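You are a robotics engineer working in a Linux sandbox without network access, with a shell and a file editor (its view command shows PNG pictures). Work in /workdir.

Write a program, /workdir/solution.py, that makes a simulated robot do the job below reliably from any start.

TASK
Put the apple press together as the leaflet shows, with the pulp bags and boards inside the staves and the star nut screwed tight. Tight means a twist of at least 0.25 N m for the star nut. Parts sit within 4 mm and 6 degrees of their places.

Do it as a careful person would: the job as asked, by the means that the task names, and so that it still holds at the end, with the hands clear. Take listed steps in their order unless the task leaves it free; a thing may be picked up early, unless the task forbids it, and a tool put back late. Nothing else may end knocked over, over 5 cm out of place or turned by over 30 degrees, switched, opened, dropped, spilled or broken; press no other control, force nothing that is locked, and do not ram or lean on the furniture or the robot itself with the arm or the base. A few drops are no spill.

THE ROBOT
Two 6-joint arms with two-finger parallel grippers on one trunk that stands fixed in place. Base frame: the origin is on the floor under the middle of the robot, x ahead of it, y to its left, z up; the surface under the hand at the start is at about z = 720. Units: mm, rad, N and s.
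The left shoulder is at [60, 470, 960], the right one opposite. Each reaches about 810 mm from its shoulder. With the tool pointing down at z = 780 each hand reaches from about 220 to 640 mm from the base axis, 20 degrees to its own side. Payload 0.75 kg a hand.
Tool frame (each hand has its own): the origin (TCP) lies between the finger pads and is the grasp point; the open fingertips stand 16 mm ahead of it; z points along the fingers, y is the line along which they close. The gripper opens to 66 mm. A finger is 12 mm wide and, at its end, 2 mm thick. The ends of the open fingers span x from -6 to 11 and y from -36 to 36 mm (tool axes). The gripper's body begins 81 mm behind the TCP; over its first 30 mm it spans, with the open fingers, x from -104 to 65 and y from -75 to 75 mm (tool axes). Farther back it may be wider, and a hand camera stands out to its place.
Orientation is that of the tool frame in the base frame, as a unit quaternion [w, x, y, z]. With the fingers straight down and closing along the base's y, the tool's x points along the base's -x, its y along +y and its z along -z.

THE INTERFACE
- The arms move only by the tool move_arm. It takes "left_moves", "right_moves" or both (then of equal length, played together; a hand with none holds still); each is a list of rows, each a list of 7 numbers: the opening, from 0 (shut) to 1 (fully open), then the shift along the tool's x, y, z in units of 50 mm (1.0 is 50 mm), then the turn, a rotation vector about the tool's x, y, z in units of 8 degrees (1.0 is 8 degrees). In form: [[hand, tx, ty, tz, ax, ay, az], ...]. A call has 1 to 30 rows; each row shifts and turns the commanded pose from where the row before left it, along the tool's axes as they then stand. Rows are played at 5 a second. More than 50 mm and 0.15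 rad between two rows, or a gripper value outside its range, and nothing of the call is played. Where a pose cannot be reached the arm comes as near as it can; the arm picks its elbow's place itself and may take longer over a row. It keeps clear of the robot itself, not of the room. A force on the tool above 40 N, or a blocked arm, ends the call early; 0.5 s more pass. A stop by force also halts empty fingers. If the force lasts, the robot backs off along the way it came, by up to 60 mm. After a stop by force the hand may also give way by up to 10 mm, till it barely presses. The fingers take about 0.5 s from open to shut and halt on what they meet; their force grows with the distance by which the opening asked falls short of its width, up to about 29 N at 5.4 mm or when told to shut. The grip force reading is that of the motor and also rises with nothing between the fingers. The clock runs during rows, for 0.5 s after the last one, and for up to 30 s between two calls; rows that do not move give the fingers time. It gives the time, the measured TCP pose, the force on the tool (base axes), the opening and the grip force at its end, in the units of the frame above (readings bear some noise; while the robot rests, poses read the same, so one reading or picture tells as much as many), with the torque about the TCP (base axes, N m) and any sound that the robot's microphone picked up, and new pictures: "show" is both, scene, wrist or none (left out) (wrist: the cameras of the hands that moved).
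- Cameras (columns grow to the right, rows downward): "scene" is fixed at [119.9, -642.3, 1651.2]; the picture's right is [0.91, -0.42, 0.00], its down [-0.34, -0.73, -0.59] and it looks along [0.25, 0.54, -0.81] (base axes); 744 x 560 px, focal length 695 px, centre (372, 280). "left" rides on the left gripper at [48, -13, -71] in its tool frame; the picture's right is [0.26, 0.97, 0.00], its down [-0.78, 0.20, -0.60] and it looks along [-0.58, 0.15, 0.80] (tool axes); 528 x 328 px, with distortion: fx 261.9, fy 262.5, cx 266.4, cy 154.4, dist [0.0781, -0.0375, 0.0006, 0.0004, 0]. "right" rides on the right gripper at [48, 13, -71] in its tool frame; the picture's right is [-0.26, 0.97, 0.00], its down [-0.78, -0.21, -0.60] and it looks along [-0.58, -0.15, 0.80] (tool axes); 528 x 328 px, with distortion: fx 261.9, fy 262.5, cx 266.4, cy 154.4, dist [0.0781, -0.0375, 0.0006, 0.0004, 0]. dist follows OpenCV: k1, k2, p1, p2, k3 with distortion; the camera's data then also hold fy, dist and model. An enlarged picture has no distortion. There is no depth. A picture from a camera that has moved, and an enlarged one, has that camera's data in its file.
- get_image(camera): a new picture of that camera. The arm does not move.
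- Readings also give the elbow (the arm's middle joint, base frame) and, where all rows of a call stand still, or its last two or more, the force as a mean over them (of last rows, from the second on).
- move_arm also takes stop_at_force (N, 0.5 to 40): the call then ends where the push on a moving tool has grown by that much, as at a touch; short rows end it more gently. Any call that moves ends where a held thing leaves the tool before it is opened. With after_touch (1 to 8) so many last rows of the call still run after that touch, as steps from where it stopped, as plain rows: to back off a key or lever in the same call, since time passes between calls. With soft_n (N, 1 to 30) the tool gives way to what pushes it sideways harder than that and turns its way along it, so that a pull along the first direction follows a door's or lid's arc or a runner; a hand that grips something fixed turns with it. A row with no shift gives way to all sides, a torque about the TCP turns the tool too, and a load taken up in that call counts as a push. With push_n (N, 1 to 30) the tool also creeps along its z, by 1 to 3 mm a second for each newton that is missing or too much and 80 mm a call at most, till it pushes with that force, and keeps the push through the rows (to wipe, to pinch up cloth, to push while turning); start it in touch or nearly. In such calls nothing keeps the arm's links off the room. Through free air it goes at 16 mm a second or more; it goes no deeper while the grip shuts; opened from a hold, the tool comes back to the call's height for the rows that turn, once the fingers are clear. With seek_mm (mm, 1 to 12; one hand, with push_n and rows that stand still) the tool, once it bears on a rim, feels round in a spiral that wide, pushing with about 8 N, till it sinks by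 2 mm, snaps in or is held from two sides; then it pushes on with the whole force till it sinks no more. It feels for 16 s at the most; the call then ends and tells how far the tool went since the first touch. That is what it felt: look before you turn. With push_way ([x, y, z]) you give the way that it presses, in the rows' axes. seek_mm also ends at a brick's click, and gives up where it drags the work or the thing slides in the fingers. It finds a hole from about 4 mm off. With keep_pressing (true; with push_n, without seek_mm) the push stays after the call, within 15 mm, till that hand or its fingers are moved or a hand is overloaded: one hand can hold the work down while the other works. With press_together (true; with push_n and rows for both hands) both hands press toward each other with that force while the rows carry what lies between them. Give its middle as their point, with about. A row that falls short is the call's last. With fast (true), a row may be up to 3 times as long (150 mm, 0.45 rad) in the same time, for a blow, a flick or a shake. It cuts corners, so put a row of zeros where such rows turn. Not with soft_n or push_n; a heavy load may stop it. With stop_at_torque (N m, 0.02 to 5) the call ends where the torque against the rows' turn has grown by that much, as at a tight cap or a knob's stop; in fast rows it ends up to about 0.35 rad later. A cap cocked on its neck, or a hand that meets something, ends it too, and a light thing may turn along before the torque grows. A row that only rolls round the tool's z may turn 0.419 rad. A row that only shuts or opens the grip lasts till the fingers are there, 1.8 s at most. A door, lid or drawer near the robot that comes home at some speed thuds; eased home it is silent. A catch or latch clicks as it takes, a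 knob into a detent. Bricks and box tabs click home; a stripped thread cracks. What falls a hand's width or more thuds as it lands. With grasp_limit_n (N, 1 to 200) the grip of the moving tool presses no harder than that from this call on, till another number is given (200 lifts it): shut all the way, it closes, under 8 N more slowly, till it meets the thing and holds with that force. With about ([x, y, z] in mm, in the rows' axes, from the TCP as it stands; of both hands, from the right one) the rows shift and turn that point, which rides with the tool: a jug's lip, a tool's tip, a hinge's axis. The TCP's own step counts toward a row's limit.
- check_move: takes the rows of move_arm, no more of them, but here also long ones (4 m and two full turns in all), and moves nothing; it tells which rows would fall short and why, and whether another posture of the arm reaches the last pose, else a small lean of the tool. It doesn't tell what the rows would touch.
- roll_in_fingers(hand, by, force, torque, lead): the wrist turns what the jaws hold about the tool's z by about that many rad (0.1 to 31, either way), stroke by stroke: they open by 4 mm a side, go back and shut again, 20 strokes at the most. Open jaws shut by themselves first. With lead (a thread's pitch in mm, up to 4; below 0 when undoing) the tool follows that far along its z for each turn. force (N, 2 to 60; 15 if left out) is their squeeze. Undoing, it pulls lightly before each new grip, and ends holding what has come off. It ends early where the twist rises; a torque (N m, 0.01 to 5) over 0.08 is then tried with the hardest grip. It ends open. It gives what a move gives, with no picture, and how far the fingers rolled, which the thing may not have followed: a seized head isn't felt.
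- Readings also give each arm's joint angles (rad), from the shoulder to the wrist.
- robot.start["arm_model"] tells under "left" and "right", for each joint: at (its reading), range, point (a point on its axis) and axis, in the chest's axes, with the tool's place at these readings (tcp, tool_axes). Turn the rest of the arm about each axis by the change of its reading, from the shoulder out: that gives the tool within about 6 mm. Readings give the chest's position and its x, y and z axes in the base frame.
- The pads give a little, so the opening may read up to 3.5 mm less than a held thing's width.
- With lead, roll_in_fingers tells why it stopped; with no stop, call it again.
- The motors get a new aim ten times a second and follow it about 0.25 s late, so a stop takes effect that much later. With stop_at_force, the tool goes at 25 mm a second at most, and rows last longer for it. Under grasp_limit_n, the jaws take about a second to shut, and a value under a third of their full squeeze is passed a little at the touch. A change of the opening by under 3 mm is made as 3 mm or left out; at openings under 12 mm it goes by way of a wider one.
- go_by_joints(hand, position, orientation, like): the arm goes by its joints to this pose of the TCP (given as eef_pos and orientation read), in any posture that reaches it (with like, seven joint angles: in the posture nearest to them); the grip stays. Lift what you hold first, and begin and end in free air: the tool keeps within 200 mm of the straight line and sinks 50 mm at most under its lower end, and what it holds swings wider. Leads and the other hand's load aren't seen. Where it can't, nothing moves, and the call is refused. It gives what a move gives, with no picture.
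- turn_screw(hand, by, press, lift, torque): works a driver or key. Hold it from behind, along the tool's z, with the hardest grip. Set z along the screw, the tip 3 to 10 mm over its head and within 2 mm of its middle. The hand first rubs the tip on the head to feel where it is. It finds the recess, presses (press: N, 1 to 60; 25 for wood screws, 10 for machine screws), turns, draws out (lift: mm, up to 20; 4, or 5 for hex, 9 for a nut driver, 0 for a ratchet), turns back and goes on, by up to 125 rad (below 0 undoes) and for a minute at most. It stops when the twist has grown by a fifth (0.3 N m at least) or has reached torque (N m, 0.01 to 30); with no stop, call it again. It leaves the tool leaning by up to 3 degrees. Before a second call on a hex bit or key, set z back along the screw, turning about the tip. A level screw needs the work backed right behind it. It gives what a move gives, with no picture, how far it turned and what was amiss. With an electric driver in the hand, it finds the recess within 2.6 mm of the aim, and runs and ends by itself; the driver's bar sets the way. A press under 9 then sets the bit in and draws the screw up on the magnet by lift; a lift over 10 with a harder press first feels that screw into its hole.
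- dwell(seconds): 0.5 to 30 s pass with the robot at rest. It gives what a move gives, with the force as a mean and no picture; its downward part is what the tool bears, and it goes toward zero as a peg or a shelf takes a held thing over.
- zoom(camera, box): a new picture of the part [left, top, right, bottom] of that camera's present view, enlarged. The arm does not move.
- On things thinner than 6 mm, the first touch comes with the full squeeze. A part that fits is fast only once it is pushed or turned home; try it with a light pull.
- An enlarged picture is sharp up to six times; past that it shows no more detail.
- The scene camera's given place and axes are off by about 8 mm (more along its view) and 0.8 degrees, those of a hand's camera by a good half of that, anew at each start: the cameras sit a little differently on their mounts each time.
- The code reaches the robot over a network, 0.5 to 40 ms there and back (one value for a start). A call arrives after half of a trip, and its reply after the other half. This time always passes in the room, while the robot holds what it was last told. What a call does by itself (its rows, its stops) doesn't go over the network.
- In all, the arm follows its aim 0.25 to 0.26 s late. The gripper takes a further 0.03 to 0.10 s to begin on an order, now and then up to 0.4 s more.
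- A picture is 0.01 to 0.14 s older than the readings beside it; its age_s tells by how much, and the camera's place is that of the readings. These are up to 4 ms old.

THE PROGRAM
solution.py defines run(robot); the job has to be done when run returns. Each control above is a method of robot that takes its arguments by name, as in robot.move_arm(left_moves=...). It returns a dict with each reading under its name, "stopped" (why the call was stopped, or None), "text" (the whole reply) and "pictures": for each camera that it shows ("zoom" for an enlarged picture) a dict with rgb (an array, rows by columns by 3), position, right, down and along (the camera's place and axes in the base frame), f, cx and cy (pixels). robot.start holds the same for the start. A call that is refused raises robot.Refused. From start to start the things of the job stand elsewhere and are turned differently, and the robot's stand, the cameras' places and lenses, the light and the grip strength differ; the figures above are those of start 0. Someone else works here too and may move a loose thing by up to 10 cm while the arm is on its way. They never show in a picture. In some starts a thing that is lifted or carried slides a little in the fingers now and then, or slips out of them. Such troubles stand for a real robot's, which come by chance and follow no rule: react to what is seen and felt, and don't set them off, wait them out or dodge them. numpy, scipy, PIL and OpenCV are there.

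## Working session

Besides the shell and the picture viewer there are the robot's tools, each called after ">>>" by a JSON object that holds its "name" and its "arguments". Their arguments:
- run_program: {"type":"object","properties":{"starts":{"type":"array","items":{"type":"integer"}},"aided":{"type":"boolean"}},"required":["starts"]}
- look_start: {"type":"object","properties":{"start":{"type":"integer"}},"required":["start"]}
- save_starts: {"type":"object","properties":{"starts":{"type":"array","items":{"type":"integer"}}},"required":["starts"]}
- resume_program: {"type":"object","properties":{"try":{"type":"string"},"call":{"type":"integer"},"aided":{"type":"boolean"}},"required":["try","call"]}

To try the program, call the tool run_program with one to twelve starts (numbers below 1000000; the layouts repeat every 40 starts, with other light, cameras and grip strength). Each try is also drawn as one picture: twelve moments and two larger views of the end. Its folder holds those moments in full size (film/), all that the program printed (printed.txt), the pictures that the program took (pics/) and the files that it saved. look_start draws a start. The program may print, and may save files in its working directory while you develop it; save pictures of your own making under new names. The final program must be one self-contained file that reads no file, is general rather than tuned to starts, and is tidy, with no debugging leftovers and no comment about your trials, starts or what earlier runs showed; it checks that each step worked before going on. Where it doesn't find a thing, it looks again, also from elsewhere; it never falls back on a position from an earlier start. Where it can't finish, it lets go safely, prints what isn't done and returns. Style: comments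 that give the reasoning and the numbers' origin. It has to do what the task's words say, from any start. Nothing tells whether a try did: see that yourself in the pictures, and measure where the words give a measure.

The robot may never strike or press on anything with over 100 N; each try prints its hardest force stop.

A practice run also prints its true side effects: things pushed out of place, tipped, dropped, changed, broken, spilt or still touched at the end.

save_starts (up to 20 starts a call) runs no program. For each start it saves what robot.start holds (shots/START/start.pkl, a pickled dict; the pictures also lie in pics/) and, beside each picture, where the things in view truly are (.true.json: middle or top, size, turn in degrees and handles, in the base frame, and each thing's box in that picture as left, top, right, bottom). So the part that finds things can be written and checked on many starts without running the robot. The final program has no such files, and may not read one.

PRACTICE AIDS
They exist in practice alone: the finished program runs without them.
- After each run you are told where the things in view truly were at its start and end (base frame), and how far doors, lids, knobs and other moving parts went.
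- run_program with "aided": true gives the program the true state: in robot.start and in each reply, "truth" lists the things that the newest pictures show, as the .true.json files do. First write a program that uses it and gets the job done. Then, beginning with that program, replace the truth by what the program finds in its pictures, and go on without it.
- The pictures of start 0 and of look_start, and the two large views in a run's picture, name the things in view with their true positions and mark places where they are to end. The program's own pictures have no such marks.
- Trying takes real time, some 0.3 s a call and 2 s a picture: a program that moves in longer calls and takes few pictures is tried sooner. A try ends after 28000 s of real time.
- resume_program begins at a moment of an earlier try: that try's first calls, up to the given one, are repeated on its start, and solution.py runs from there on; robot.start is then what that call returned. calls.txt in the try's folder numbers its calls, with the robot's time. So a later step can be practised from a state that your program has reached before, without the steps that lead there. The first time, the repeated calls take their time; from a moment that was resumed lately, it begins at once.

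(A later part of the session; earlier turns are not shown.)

>>> {"name": "run_program", "arguments": {"starts": [30,31,32,33,34,35,36,37,38,39]}}

```text
start 30: the program ran to its end; ended at 629 s after 382 calls; force stops 0; side effects: none; picture: runs/070_start30/film.png
truly, at the start (base frame, mm): apple press pan middle [448.0, 77.0, 810.0], turned -89.0 degrees; oak stave middle [372.0, 440.0, 789.0], turned -90.0 degrees; oak stave middle [372.0, 396.0, 789.0], turned -90.0 degrees; oak stave middle [372.0, 352.0, 789.0], turned -90.0 degrees; oak stave middle [372.0, 308.0, 789.0], turned -90.0 degrees; oak stave middle [372.0, 264.0, 789.0], turned -90.0 degrees; oak stave middle [372.0, 220.0, 789.0], turned -90.0 degrees; oak stave middle [434.0, 440.0, 789.0], turned -90.0 degrees; oak stave middle [434.0, 396.0, 789.0], turned -90.0 degrees; oak stave middle [434.0, 352.0, 789.0], turned -90.0 degrees; oak stave middle [434.0, 308.0, 789.0], turned -90.0 degrees; oak stave middle [434.0, 264.0, 789.0], turned -90.0 degrees; oak stave middle [434.0, 220.0, 789.0], turned -90.0 degrees; basket hoop middle [600.0, 404.0, 751.0], turned -115.0 degrees; pulp bag middle [345.0, -28.0, 762.0], turned -177.0 degrees; half-round pressing board middle [570.0, -125.0, 737.0], turned -84.0 degrees
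truly, at the end (base frame, mm): apple press pan middle [448.0, 77.0, 810.0], turned -89.0 degrees; oak stave middle [372.0, 440.0, 789.0], turned -90.0 degrees; oak stave middle [372.0, 396.0, 789.0], turned -90.0 degrees; oak stave middle [372.0, 352.0, 789.0], turned -90.0 degrees; oak stave middle [372.0, 308.0, 789.0], turned -90.0 degrees; oak stave middle [372.0, 264.0, 789.0], turned -90.0 degrees; oak stave middle [372.0, 220.0, 789.0], turned -90.0 degrees; oak stave middle [434.0, 440.0, 789.0], turned -90.0 degrees; oak stave middle [434.0, 396.0, 789.0], turned -90.0 degrees; oak stave middle [434.0, 352.0, 789.0], turned -90.0 degrees; oak stave middle [434.0, 308.0, 789.0], turned -90.0 degrees; oak stave middle [434.0, 264.0, 789.0], turned -90.0 degrees; oak stave middle [434.0, 220.0, 789.0], turned -90.0 degrees; basket hoop middle [600.0, 404.0, 751.0], turned -115.0 degrees; pulp bag middle [345.0, -28.0, 762.0], turned -177.0 degrees; half-round pressing board middle [570.0, -124.0, 737.0], turned -84.0 degrees
Making sure again: stopped in row 8 (right hand): the held thing left the tool; the commanded pose is now the measured one
A bag has slipped out of the fingers.
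Making sure again: a bag is not where it was
Stopped: a bag was lost
Not done: put in 1 x bag, put in 2 x board, put in 12 x stave, put in 1 x hoop, put in 1 x block, put in 1 x washer, put in 1 x nut, screw the nut tight

start 31: the program ran to its end; ended at 1414 s after 1168 calls; force stops 0; side effects: none; picture: runs/070_start31/film.png
truly, at the start (base frame, mm): apple press pan middle [447.0, 53.0, 810.0], turned 91.0 degrees; oak stave middle [362.0, 438.0, 789.0], turned -90.0 degrees; oak stave middle [362.0, 394.0, 789.0], turned -90.0 degrees; oak stave middle [361.0, 350.0, 789.0], turned -90.0 degrees; oak stave middle [361.0, 306.0, 789.0], turned -90.0 degrees; oak stave middle [361.0, 262.0, 789.0], turned -90.0 degrees; oak stave middle [361.0, 218.0, 789.0], turned -90.0 degrees; oak stave middle [424.0, 438.0, 789.0], turned -90.0 degrees; oak stave middle [424.0, 394.0, 789.0], turned -90.0 degrees; oak stave middle [423.0, 350.0, 789.0], turned -90.0 degrees; oak stave middle [423.0, 306.0, 789.0], turned -90.0 degrees; oak stave middle [423.0, 262.0, 789.0], turned -90.0 degrees; oak stave middle [423.0, 218.0, 789.0], turned -90.0 degrees; basket hoop middle [585.0, 281.0, 751.0], turned 7.0 degrees; pulp bag middle [374.0, -174.0, 771.0], turned -12.0 degrees; half-round pressing board middle [576.0, -132.0, 737.0], turned -89.0 degrees
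truly, at the end (base frame, mm): apple press pan middle [447.0, 52.0, 810.0], turned 91.0 degrees; oak stave middle [375.0, 52.0, 810.0], turned 91.0 degrees; oak stave middle [384.0, 82.0, 810.0], turned 61.0 degrees; oak stave middle [405.0, 104.0, 810.0], turned 31.0 degrees; oak stave middle [384.0, 21.0, 810.0], turned -58.0 degrees; oak stave middle [490.0, 22.0, 810.0], turned -119.0 degrees; oak stave middle [407.0, -1.0, 810.0], turned 151.0 degrees; oak stave middle [466.0, 105.0, 810.0], turned -29.0 degrees; oak stave middle [468.0, 0.0, 810.0], turned 30.0 degrees; oak stave middle [488.0, 83.0, 810.0], turned 121.0 degrees; oak stave middle [438.0, -9.0, 810.0], turned -180.0 degrees; oak stave middle [497.0, 53.0, 810.0], turned 91.0 degrees; oak stave middle [435.0, 113.0, 810.0], turned 1.0 degrees; basket hoop middle [437.0, 51.0, 874.0], turned -89.0 degrees; pulp bag middle [466.0, 50.0, 792.0], turned -90.0 degrees; half-round pressing board middle [466.0, 52.0, 843.0], turned -90.0 degrees
Step done: bag
Making sure again: a board is not where it was
Step done: board
Step done: stave
Step done: hoop
Step done: block
Step done: washer
Step done: nut
The press is put together and its nut is tight.

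start 32: the program ran to its end; ended at 1651 s after 1301 calls; force stops 0; side effects: none; picture: runs/070_start32/film.png
truly, at the start (base frame, mm): apple press pan middle [490.0, -78.0, 810.0], turned -95.0 degrees; oak stave middle [371.0, 294.0, 789.0], turned -87.0 degrees; oak stave middle [373.0, 251.0, 789.0], turned -87.0 degrees; oak stave middle [375.0, 207.0, 789.0], turned -87.0 degrees; oak stave middle [377.0, 163.0, 789.0], turned -87.0 degrees; oak stave middle [380.0, 119.0, 789.0], turned -87.0 degrees; oak stave middle [382.0, 75.0, 789.0], turned -87.0 degrees; oak stave middle [433.0, 298.0, 789.0], turned -87.0 degrees; oak stave middle [435.0, 254.0, 789.0], turned -87.0 degrees; oak stave middle [437.0, 210.0, 789.0], turned -87.0 degrees; oak stave middle [439.0, 166.0, 789.0], turned -87.0 degrees; oak stave middle [442.0, 122.0, 789.0], turned -87.0 degrees; oak stave middle [444.0, 78.0, 789.0], turned -87.0 degrees; basket hoop middle [569.0, 151.0, 751.0], turned 178.0 degrees; pulp bag middle [378.0, -293.0, 771.0], turned -90.0 degrees; half-round pressing board middle [571.0, -293.0, 737.0], turned -90.0 degrees
truly, at the end (base frame, mm): apple press pan middle [491.0, -78.0, 810.0], turned -95.0 degrees; oak stave middle [452.0, -45.0, 810.0], turned 55.0 degrees; oak stave middle [536.0, -29.0, 810.0], turned 145.0 degrees; oak stave middle [506.0, -18.0, 810.0], turned -5.0 degrees; oak stave middle [496.0, -140.0, 810.0], turned 174.0 degrees; oak stave middle [552.0, -114.0, 810.0], turned -125.0 degrees; oak stave middle [528.0, -134.0, 810.0], turned -154.0 degrees; oak stave middle [557.0, -54.0, 810.0], turned -65.0 degrees; oak stave middle [447.0, -106.0, 810.0], turned 115.0 degrees; oak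 stave middle [441.0, -75.0, 810.0], turned 85.0 degrees; oak stave middle [467.0, -130.0, 810.0], turned -34.0 degrees; oak stave middle [562.0, -84.0, 810.0], turned -95.0 degrees; oak stave middle [476.0, -24.0, 810.0], turned -154.0 degrees; basket hoop middle [502.0, -79.0, 874.0], turned 86.0 degrees; pulp bag middle [531.0, -83.0, 792.0], turned -96.0 degrees; half-round pressing board middle [472.0, -76.0, 843.0], turned 85.0 degrees
Step done: bag
Step done: board
Step done: stave
Step done: hoop
Step done: block
Step done: washer
Step done: nut
The press is put together and its nut is tight.

start 33: the program ran to its end; ended at 265 s after 163 calls; force stops 0; side effects: none; picture: runs/070_start33/film.png
truly, at the start (base frame, mm): apple press pan middle [405.0, 126.0, 810.0], turned -88.0 degrees; oak stave middle [332.0, 509.0, 789.0], turned -92.0 degrees; oak stave middle [331.0, 465.0, 789.0], turned -92.0 degrees; oak stave middle [329.0, 421.0, 789.0], turned -92.0 degrees; oak stave middle [328.0, 377.0, 789.0], turned -92.0 degrees; oak stave middle [326.0, 333.0, 789.0], turned -92.0 degrees; oak stave middle [324.0, 289.0, 789.0], turned -92.0 degrees; oak stave middle [394.0, 506.0, 789.0], turned -92.0 degrees; oak stave middle [393.0, 462.0, 789.0], turned -92.0 degrees; oak stave middle [391.0, 419.0, 789.0], turned -92.0 degrees; oak stave middle [390.0, 375.0, 789.0], turned -92.0 degrees; oak stave middle [388.0, 331.0, 789.0], turned -92.0 degrees; oak stave middle [386.0, 287.0, 789.0], turned -92.0 degrees; basket hoop middle [515.0, 414.0, 751.0], turned -179.0 degrees; pulp bag middle [314.0, -102.0, 771.0], turned 58.0 degrees; half-round pressing board middle [521.0, -93.0, 737.0], turned -90.0 degrees
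truly, at the end (base frame, mm): apple press pan middle [405.0, 126.0, 810.0], turned -88.0 degrees; oak stave middle [332.0, 509.0, 789.0], turned -92.0 degrees; oak stave middle [331.0, 465.0, 789.0], turned -92.0 degrees; oak stave middle [329.0, 421.0, 789.0], turned -92.0 degrees; oak stave middle [328.0, 377.0, 789.0], turned -92.0 degrees; oak stave middle [326.0, 333.0, 789.0], turned -92.0 degrees; oak stave middle [324.0, 289.0, 789.0], turned -92.0 degrees; oak stave middle [394.0, 506.0, 789.0], turned -92.0 degrees; oak stave middle [393.0, 462.0, 789.0], turned -92.0 degrees; oak stave middle [391.0, 419.0, 789.0], turned -92.0 degrees; oak stave middle [390.0, 375.0, 789.0], turned -92.0 degrees; oak stave middle [388.0, 331.0, 789.0], turned -92.0 degrees; oak stave middle [386.0, 287.0, 789.0], turned -92.0 degrees; basket hoop middle [515.0, 414.0, 751.0], turned -179.0 degrees; pulp bag middle [314.0, -102.0, 771.0], turned 58.0 degrees; half-round pressing board middle [521.0, -93.0, 737.0], turned -90.0 degrees
Stopped: not found: nut
Not done: put in 2 x bag, put in 2 x board, put in 12 x stave, put in 1 x hoop, put in 1 x block, put in 1 x washer, put in 1 x nut, screw the nut tight

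start 34: the program ran to its end; ended at 322 s after 192 calls; force stops 0; side effects: press bag is still touched; picture: runs/070_start34/film.png
truly, at the start (base frame, mm): apple press pan middle [395.0, -87.0, 810.0], turned -97.0 degrees; oak stave middle [246.0, 295.0, 789.0], turned -82.0 degrees; oak stave middle [252.0, 251.0, 789.0], turned -82.0 degrees; oak stave middle [259.0, 208.0, 789.0], turned -82.0 degrees; oak stave middle [265.0, 164.0, 789.0], turned -82.0 degrees; oak stave middle [272.0, 121.0, 789.0], turned -82.0 degrees; oak stave middle [278.0, 77.0, 789.0], turned -82.0 degrees; oak stave middle [307.0, 304.0, 789.0], turned -82.0 degrees; oak stave middle [313.0, 260.0, 789.0], turned -82.0 degrees; oak stave middle [320.0, 217.0, 789.0], turned -82.0 degrees; oak stave middle [326.0, 173.0, 789.0], turned -82.0 degrees; oak stave middle [333.0, 130.0, 789.0], turned -82.0 degrees; oak stave middle [339.0, 86.0, 789.0], turned -82.0 degrees; basket hoop middle [456.0, 265.0, 751.0], turned -66.0 degrees; pulp bag middle [250.0, -268.0, 771.0], turned 144.0 degrees; half-round pressing board middle [467.0, -259.0, 737.0], turned 89.0 degrees
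truly, at the end (base frame, mm): apple press pan middle [395.0, -87.0, 810.0], turned -97.0 degrees; oak stave middle [246.0, 295.0, 789.0], turned -82.0 degrees; oak stave middle [252.0, 251.0, 789.0], turned -82.0 degrees; oak stave middle [259.0, 208.0, 789.0], turned -82.0 degrees; oak stave middle [265.0, 164.0, 789.0], turned -82.0 degrees; oak stave middle [272.0, 121.0, 789.0], turned -82.0 degrees; oak stave middle [278.0, 77.0, 789.0], turned -82.0 degrees; oak stave middle [307.0, 304.0, 789.0], turned -82.0 degrees; oak stave middle [313.0, 260.0, 789.0], turned -82.0 degrees; oak stave middle [320.0, 217.0, 789.0], turned -82.0 degrees; oak stave middle [326.0, 173.0, 789.0], turned -82.0 degrees; oak stave middle [333.0, 130.0, 789.0], turned -82.0 degrees; oak stave middle [339.0, 86.0, 789.0], turned -82.0 degrees; basket hoop middle [456.0, 265.0, 751.0], turned -66.0 degrees; pulp bag middle [216.0, -271.0, 767.0], turned 122.0 degrees; half-round pressing board middle [467.0, -259.0, 737.0], turned 89.0 degrees
Making sure again: stopped in row 1 (right hand): the held thing left the tool; the commanded pose is now the measured one
Making sure again: a bag is not where it was
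A bag has slipped out of the fingers.
Stopped: a bag was lost
Not done: put in 2 x bag, put in 2 x board, put in 12 x stave, put in 1 x hoop, put in 1 x block, put in 1 x washer, put in 1 x nut, screw the nut tight

start 35: the program ran to its end; ended at 1231 s after 996 calls; force stops 0; side effects: none; picture: runs/070_start35/film.png
truly, at the start (base frame, mm): apple press pan middle [362.0, -34.0, 810.0], turned -81.0 degrees; oak stave middle [272.0, 340.0, 789.0], turned -90.0 degrees; oak stave middle [272.0, 296.0, 789.0], turned -90.0 degrees; oak stave middle [272.0, 252.0, 789.0], turned -90.0 degrees; oak stave middle [272.0, 208.0, 789.0], turned -90.0 degrees; oak stave middle [272.0, 164.0, 789.0], turned -90.0 degrees; oak stave middle [272.0, 120.0, 789.0], turned -90.0 degrees; oak stave middle [334.0, 340.0, 789.0], turned -90.0 degrees; oak stave middle [334.0, 296.0, 789.0], turned -90.0 degrees; oak stave middle [334.0, 252.0, 789.0], turned -90.0 degrees; oak stave middle [334.0, 208.0, 789.0], turned -90.0 degrees; oak stave middle [334.0, 164.0, 789.0], turned -90.0 degrees; oak stave middle [334.0, 120.0, 789.0], turned -90.0 degrees; basket hoop middle [458.0, 288.0, 751.0], turned 20.0 degrees; pulp bag middle [265.0, -232.0, 771.0], turned 38.0 degrees; half-round pressing board middle [471.0, -243.0, 737.0], turned -90.0 degrees
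truly, at the end (base frame, mm): apple press pan middle [362.0, -34.0, 810.0], turned -81.0 degrees; oak stave middle [363.0, 27.0, 810.0], turned 8.0 degrees; oak stave middle [420.0, 5.0, 810.0], turned 128.0 degrees; oak stave middle [432.0, -23.0, 810.0], turned 99.0 degrees; oak stave middle [382.0, -93.0, 810.0], turned -171.0 degrees; oak stave middle [429.0, -55.0, 810.0], turned -111.0 degrees; oak stave middle [334.0, 16.0, 810.0], turned -141.0 degrees; oak stave middle [316.0, -10.0, 810.0], turned -113.0 degrees; oak stave middle [312.0, -41.0, 810.0], turned 97.0 degrees; oak stave middle [350.0, -89.0, 810.0], turned 159.0 degrees; oak stave middle [325.0, -70.0, 810.0], turned 128.0 degrees; oak stave middle [410.0, -80.0, 810.0], turned -141.0 degrees; basket hoop middle [372.0, -34.0, 874.0], turned 98.0 degrees; pulp bag middle [401.0, -28.0, 792.0], turned -82.0 degrees; half-round pressing board middle [401.0, -28.0, 843.0], turned -80.0 degrees; pulp bag middle [344.0, -37.0, 792.0], turned 98.0 degrees
Step done: bag
Step done: board
Step done: stave
Step done: hoop
Step done: block
Step done: washer
Step done: nut
The press is put together and its nut is tight.

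start 36: the program ran to its end; ended at 1215 s after 1025 calls; force stops 0; side effects: none; picture: runs/070_start36/film.png
truly, at the start (base frame, mm): apple press pan middle [369.0, -32.0, 810.0], turned -85.0 degrees; oak stave middle [272.0, 340.0, 789.0], turned -90.0 degrees; oak stave middle [272.0, 296.0, 789.0], turned -90.0 degrees; oak stave middle [272.0, 252.0, 789.0], turned -90.0 degrees; oak stave middle [272.0, 208.0, 789.0], turned -90.0 degrees; oak stave middle [272.0, 164.0, 789.0], turned -90.0 degrees; oak stave middle [272.0, 120.0, 789.0], turned -90.0 degrees; oak stave middle [334.0, 340.0, 789.0], turned -90.0 degrees; oak stave middle [334.0, 296.0, 789.0], turned -90.0 degrees; oak stave middle [334.0, 252.0, 789.0], turned -90.0 degrees; oak stave middle [334.0, 208.0, 789.0], turned -90.0 degrees; oak stave middle [334.0, 164.0, 789.0], turned -90.0 degrees; oak stave middle [334.0, 120.0, 789.0], turned -90.0 degrees; basket hoop middle [479.0, 278.0, 751.0], turned 96.0 degrees; pulp bag middle [245.0, -200.0, 771.0], turned 132.0 degrees; half-round pressing board middle [471.0, -243.0, 737.0], turned -90.0 degrees
truly, at the end (base frame, mm): apple press pan middle [370.0, -32.0, 810.0], turned -85.0 degrees; oak stave middle [346.0, 19.0, 810.0], turned -145.0 degrees; oak stave middle [406.0, 24.0, 810.0], turned -25.0 degrees; oak stave middle [430.0, 4.0, 810.0], turned -55.0 degrees; oak stave middle [441.0, -26.0, 810.0], turned -85.0 degrees; oak stave middle [386.0, -92.0, 810.0], turned -174.0 degrees; oak stave middle [416.0, -81.0, 810.0], turned -145.0 degrees; oak stave middle [374.0, 29.0, 810.0], turned -175.0 degrees; oak stave middle [320.0, -36.0, 810.0], turned -84.0 degrees; oak stave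 middle [331.0, -66.0, 810.0], turned -55.0 degrees; oak stave middle [355.0, -87.0, 810.0], turned -25.0 degrees; oak stave middle [325.0, -6.0, 810.0], turned -115.0 degrees; oak stave middle [436.0, -57.0, 810.0], turned -115.0 degrees; basket hoop middle [381.0, -33.0, 874.0], turned 97.0 degrees; pulp bag middle [409.0, -29.0, 792.0], turned -85.0 degrees; half-round pressing board middle [410.0, -29.0, 843.0], turned -85.0 degrees
Step done: bag
Step done: board
Step done: stave
Step done: hoop
Step done: block
Step done: washer
Step done: nut
The press is put together and its nut is tight.

start 37: the program ran to its end; ended at 1649 s after 1403 calls; force stops 0; side effects: none; picture: runs/070_start37/film.png
truly, at the start (base frame, mm): apple press pan middle [396.0, -81.0, 810.0], turned -92.0 degrees; oak stave middle [315.0, 287.0, 789.0], turned -85.0 degrees; oak stave middle [319.0, 244.0, 789.0], turned -85.0 degrees; oak stave middle [323.0, 200.0, 789.0], turned -85.0 degrees; oak stave middle [327.0, 156.0, 789.0], turned -85.0 degrees; oak stave middle [331.0, 112.0, 789.0], turned -85.0 degrees; oak stave middle [335.0, 68.0, 789.0], turned -85.0 degrees; oak stave middle [377.0, 293.0, 789.0], turned -85.0 degrees; oak stave middle [381.0, 249.0, 789.0], turned -85.0 degrees; oak stave middle [385.0, 205.0, 789.0], turned -85.0 degrees; oak stave middle [389.0, 162.0, 789.0], turned -85.0 degrees; oak stave middle [393.0, 118.0, 789.0], turned -85.0 degrees; oak stave middle [397.0, 74.0, 789.0], turned -85.0 degrees; basket hoop middle [538.0, 259.0, 751.0], turned -10.0 degrees; pulp bag middle [328.0, -293.0, 771.0], turned -90.0 degrees; half-round pressing board middle [521.0, -293.0, 737.0], turned -90.0 degrees
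truly, at the end (base frame, mm): apple press pan middle [396.0, -81.0, 810.0], turned -92.0 degrees; oak stave middle [357.0, -49.0, 810.0], turned 59.0 degrees; oak stave middle [408.0, -20.0, 810.0], turned 178.0 degrees; oak stave middle [439.0, -29.0, 810.0], turned 147.0 degrees; oak stave middle [471.0, -83.0, 810.0], turned -92.0 degrees; oak stave middle [461.0, -114.0, 810.0], turned -122.0 degrees; oak stave middle [376.0, -131.0, 810.0], turned -32.0 degrees; oak stave middle [355.0, -108.0, 810.0], turned 118.0 degrees; oak stave middle [463.0, -52.0, 810.0], turned 118.0 degrees; oak stave middle [349.0, -79.0, 810.0], turned 88.0 degrees; oak stave middle [378.0, -28.0, 810.0], turned -152.0 degrees; oak stave middle [408.0, -142.0, 810.0], turned 179.0 degrees; oak stave middle [436.0, -135.0, 810.0], turned -152.0 degrees; basket hoop middle [413.0, -79.0, 875.0], turned -90.0 degrees; pulp bag middle [435.0, -83.0, 792.0], turned -92.0 degrees; half-round pressing board middle [378.0, -80.0, 843.0], turned 88.0 degrees
Step done: bag
Making sure again: a board is not where it was
Step done: board
Step done: stave
Step done: hoop
Step done: block
Step done: washer
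Making sure again: stopped in row 6 (right hand): the held thing left the tool; the commanded pose is now the measured one
A nut has slipped out of the fingers.
Making sure again: a nut is not where it was
Making sure again: a nut is not where it was
Making sure again: a nut is not where it was
Stopped: a nut was lost
Not done: put in 1 x nut, screw the nut tight

start 38: the program ran to its end; ended at 1285 s after 1042 calls; force stops 0; side effects: none; picture: runs/070_start38/film.png
truly, at the start (base frame, mm): apple press pan middle [389.0, 17.0, 810.0], turned -101.0 degrees; oak stave middle [321.0, 402.0, 789.0], turned -92.0 degrees; oak stave middle [319.0, 358.0, 789.0], turned -92.0 degrees; oak stave middle [317.0, 315.0, 789.0], turned -92.0 degrees; oak stave middle [315.0, 271.0, 789.0], turned -92.0 degrees; oak stave middle [313.0, 227.0, 789.0], turned -92.0 degrees; oak stave middle [312.0, 183.0, 789.0], turned -92.0 degrees; oak stave middle [383.0, 400.0, 789.0], turned -92.0 degrees; oak stave middle [381.0, 356.0, 789.0], turned -92.0 degrees; oak stave middle [379.0, 312.0, 789.0], turned -92.0 degrees; oak stave middle [377.0, 268.0, 789.0], turned -92.0 degrees; oak stave middle [375.0, 224.0, 789.0], turned -92.0 degrees; oak stave middle [374.0, 180.0, 789.0], turned -92.0 degrees; basket hoop middle [478.0, 414.0, 751.0], turned 175.0 degrees; pulp bag middle [328.0, -193.0, 771.0], turned -90.0 degrees; half-round pressing board middle [522.0, -170.0, 737.0], turned 71.0 degrees
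truly, at the end (base frame, mm): apple press pan middle [388.0, 17.0, 810.0], turned -101.0 degrees; oak stave middle [388.0, -45.0, 810.0], turned 171.0 degrees; oak stave middle [439.0, 61.0, 810.0], turned -40.0 degrees; oak stave middle [457.0, 35.0, 810.0], turned 110.0 degrees; oak stave middle [459.0, 4.0, 810.0], turned 81.0 degrees; oak stave middle [419.0, -43.0, 810.0], turned -159.0 degrees; oak stave middle [445.0, -25.0, 810.0], turned -130.0 degrees; oak stave middle [410.0, 74.0, 810.0], turned -11.0 degrees; oak stave middle [340.0, 25.0, 810.0], turned 80.0 degrees; oak stave middle [359.0, -32.0, 810.0], turned 140.0 degrees; oak stave middle [341.0, -5.0, 810.0], turned -71.0 degrees; oak stave middle [353.0, 54.0, 810.0], turned 49.0 degrees; oak stave middle [379.0, 72.0, 810.0], turned 19.0 degrees; basket hoop middle [399.0, 15.0, 874.0], turned -101.0 degrees; pulp bag middle [370.0, 19.0, 792.0], turned 79.0 degrees; half-round pressing board middle [371.0, 19.0, 843.0], turned 79.0 degrees
Step done: bag
Step done: board
Step done: stave
Step done: hoop
Step done: block
Step done: washer
Step done: nut
The press is put together and its nut is tight.

start 39: the program ran to its end; ended at 99 s after 47 calls; force stops 0; side effects: none; picture: runs/070_start39/film.png
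truly, at the start (base frame, mm): apple press pan middle [515.0, 15.0, 810.0], turned -93.0 degrees; oak stave middle [447.0, 392.0, 789.0], turned -92.0 degrees; oak stave middle [445.0, 348.0, 789.0], turned -92.0 degrees; oak stave middle [444.0, 304.0, 789.0], turned -92.0 degrees; oak stave middle [442.0, 260.0, 789.0], turned -92.0 degrees; oak stave middle [440.0, 216.0, 789.0], turned -92.0 degrees; oak stave middle [439.0, 172.0, 789.0], turned -92.0 degrees; oak stave middle [509.0, 390.0, 789.0], turned -92.0 degrees; oak stave middle [507.0, 346.0, 789.0], turned -92.0 degrees; oak stave middle [506.0, 302.0, 789.0], turned -92.0 degrees; oak stave middle [504.0, 258.0, 789.0], turned -92.0 degrees; oak stave middle [502.0, 214.0, 789.0], turned -92.0 degrees; oak stave middle [501.0, 170.0, 789.0], turned -92.0 degrees; basket hoop middle [658.0, 367.0, 751.0], turned -104.0 degrees; pulp bag middle [462.0, -151.0, 771.0], turned 70.0 degrees; half-round pressing board middle [612.0, -188.0, 737.0], turned -92.0 degrees
truly, at the end (base frame, mm): apple press pan middle [515.0, 15.0, 810.0], turned -93.0 degrees; oak stave middle [447.0, 392.0, 789.0], turned -92.0 degrees; oak stave middle [445.0, 348.0, 789.0], turned -92.0 degrees; oak stave middle [444.0, 304.0, 789.0], turned -92.0 degrees; oak stave middle [442.0, 260.0, 789.0], turned -92.0 degrees; oak stave middle [440.0, 216.0, 789.0], turned -92.0 degrees; oak stave middle [439.0, 172.0, 789.0], turned -92.0 degrees; oak stave middle [509.0, 390.0, 789.0], turned -92.0 degrees; oak stave middle [507.0, 346.0, 789.0], turned -92.0 degrees; oak stave middle [506.0, 302.0, 789.0], turned -92.0 degrees; oak stave middle [504.0, 258.0, 789.0], turned -92.0 degrees; oak stave middle [502.0,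 214.0, 789.0], turned -92.0 degrees; oak stave middle [501.0, 170.0, 789.0], turned -92.0 degrees; basket hoop middle [658.0, 367.0, 751.0], turned -104.0 degrees; pulp bag middle [462.0, -151.0, 771.0], turned 70.0 degrees; half-round pressing board middle [612.0, -188.0, 737.0], turned -92.0 degrees
Stopped: the leaflet was not found
Not done: put in 2 x bag, put in 2 x board, put in 12 x stave, put in 1 x hoop, put in 1 x block, put in 1 x washer, put in 1 x nut, screw the nut tight
```

```bash
cd /workdir; for s in 30 33 34 37 39; do echo "$s: $(ls runs/070_start$s/pics | wc -l) pics"; done; ls runs/070_start39/pics | tail -12; tail -12 runs/070_start39/calls.txt | cut -c1-160; cat runs/070_start39/pics/$(ls runs/070_start39/pics | grep json | tail -1); cat dev/dv.py
```

```text
30: 348 pics
33: 164 pics
34: 178 pics
37: 1402 pics
39: 42 pics
039_zoom.json
039_zoom.png
041_zoom.json
041_zoom.png
044_zoom.json
044_zoom.png
048_zoom.json
048_zoom.png
052_zoom.json
052_zoom.png
056_zoom.json
056_zoom.png
36 67.0 s move_arm
37 69.8 s move_arm
38 69.8 s zoom
39 72.6 s move_arm
40 77.8 s move_arm
41 77.9 s zoom
42 80.2 s move_arm
43 88.0 s move_arm
44 88.1 s zoom
45 91.0 s move_arm
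46 98.6 s move_arm
47 99.4 s move_arm
{"position": [317.4, -239.7, 1084.2], "right": [0.196, 0.5524, 0.8103], "down": [0.5422, -0.7495, 0.3799], "along": [0.8171, 0.3649, -0.4464], "f": 269.2, "cx": 266.8, "cy": 155.0, "age_s": 0.038}# python dev/dv.py RUN glob [cols] [scale] -> /tmp/v.png montage of dbg pictures
import sys,glob,cv2,numpy as np,os
fs=[]
for g in sys.argv[2].split(','): fs+=sorted(glob.glob(f'/workdir/runs/{sys.argv[1]}/dbg/{g}*'))
cols=int(sys.argv[3]) if len(sys.argv)>3 else 3; sc=float(sys.argv[4]) if len(sys.argv)>4 else 1
w,h=int(528*sc),int(328*sc); M=np.zeros((h*((len(fs)+cols-1)//cols),w*cols,3),np.uint8)
for k,f in enumerate(fs):
    im=cv2.imread(f); s=min(w/im.shape[1],h/im.shape[0]); im=cv2.resize(im,None,fx=s,fy=s,interpolation=cv2.INTER_AREA if s<1 else cv2.INTER_CUBIC)[:h,:w]
    for c,t in(((0,0,0),3),((255,255,255),1)): cv2.putText(im,os.path.basename(f)[:-4],(4,16),0,.5,c,t)
    M[k//cols*h:k//cols*h+im.shape[0],k%cols*w:k%cols*w+im.shape[1]]=im
cv2.imwrite('/tmp/v.png',M); print(len(fs))
```

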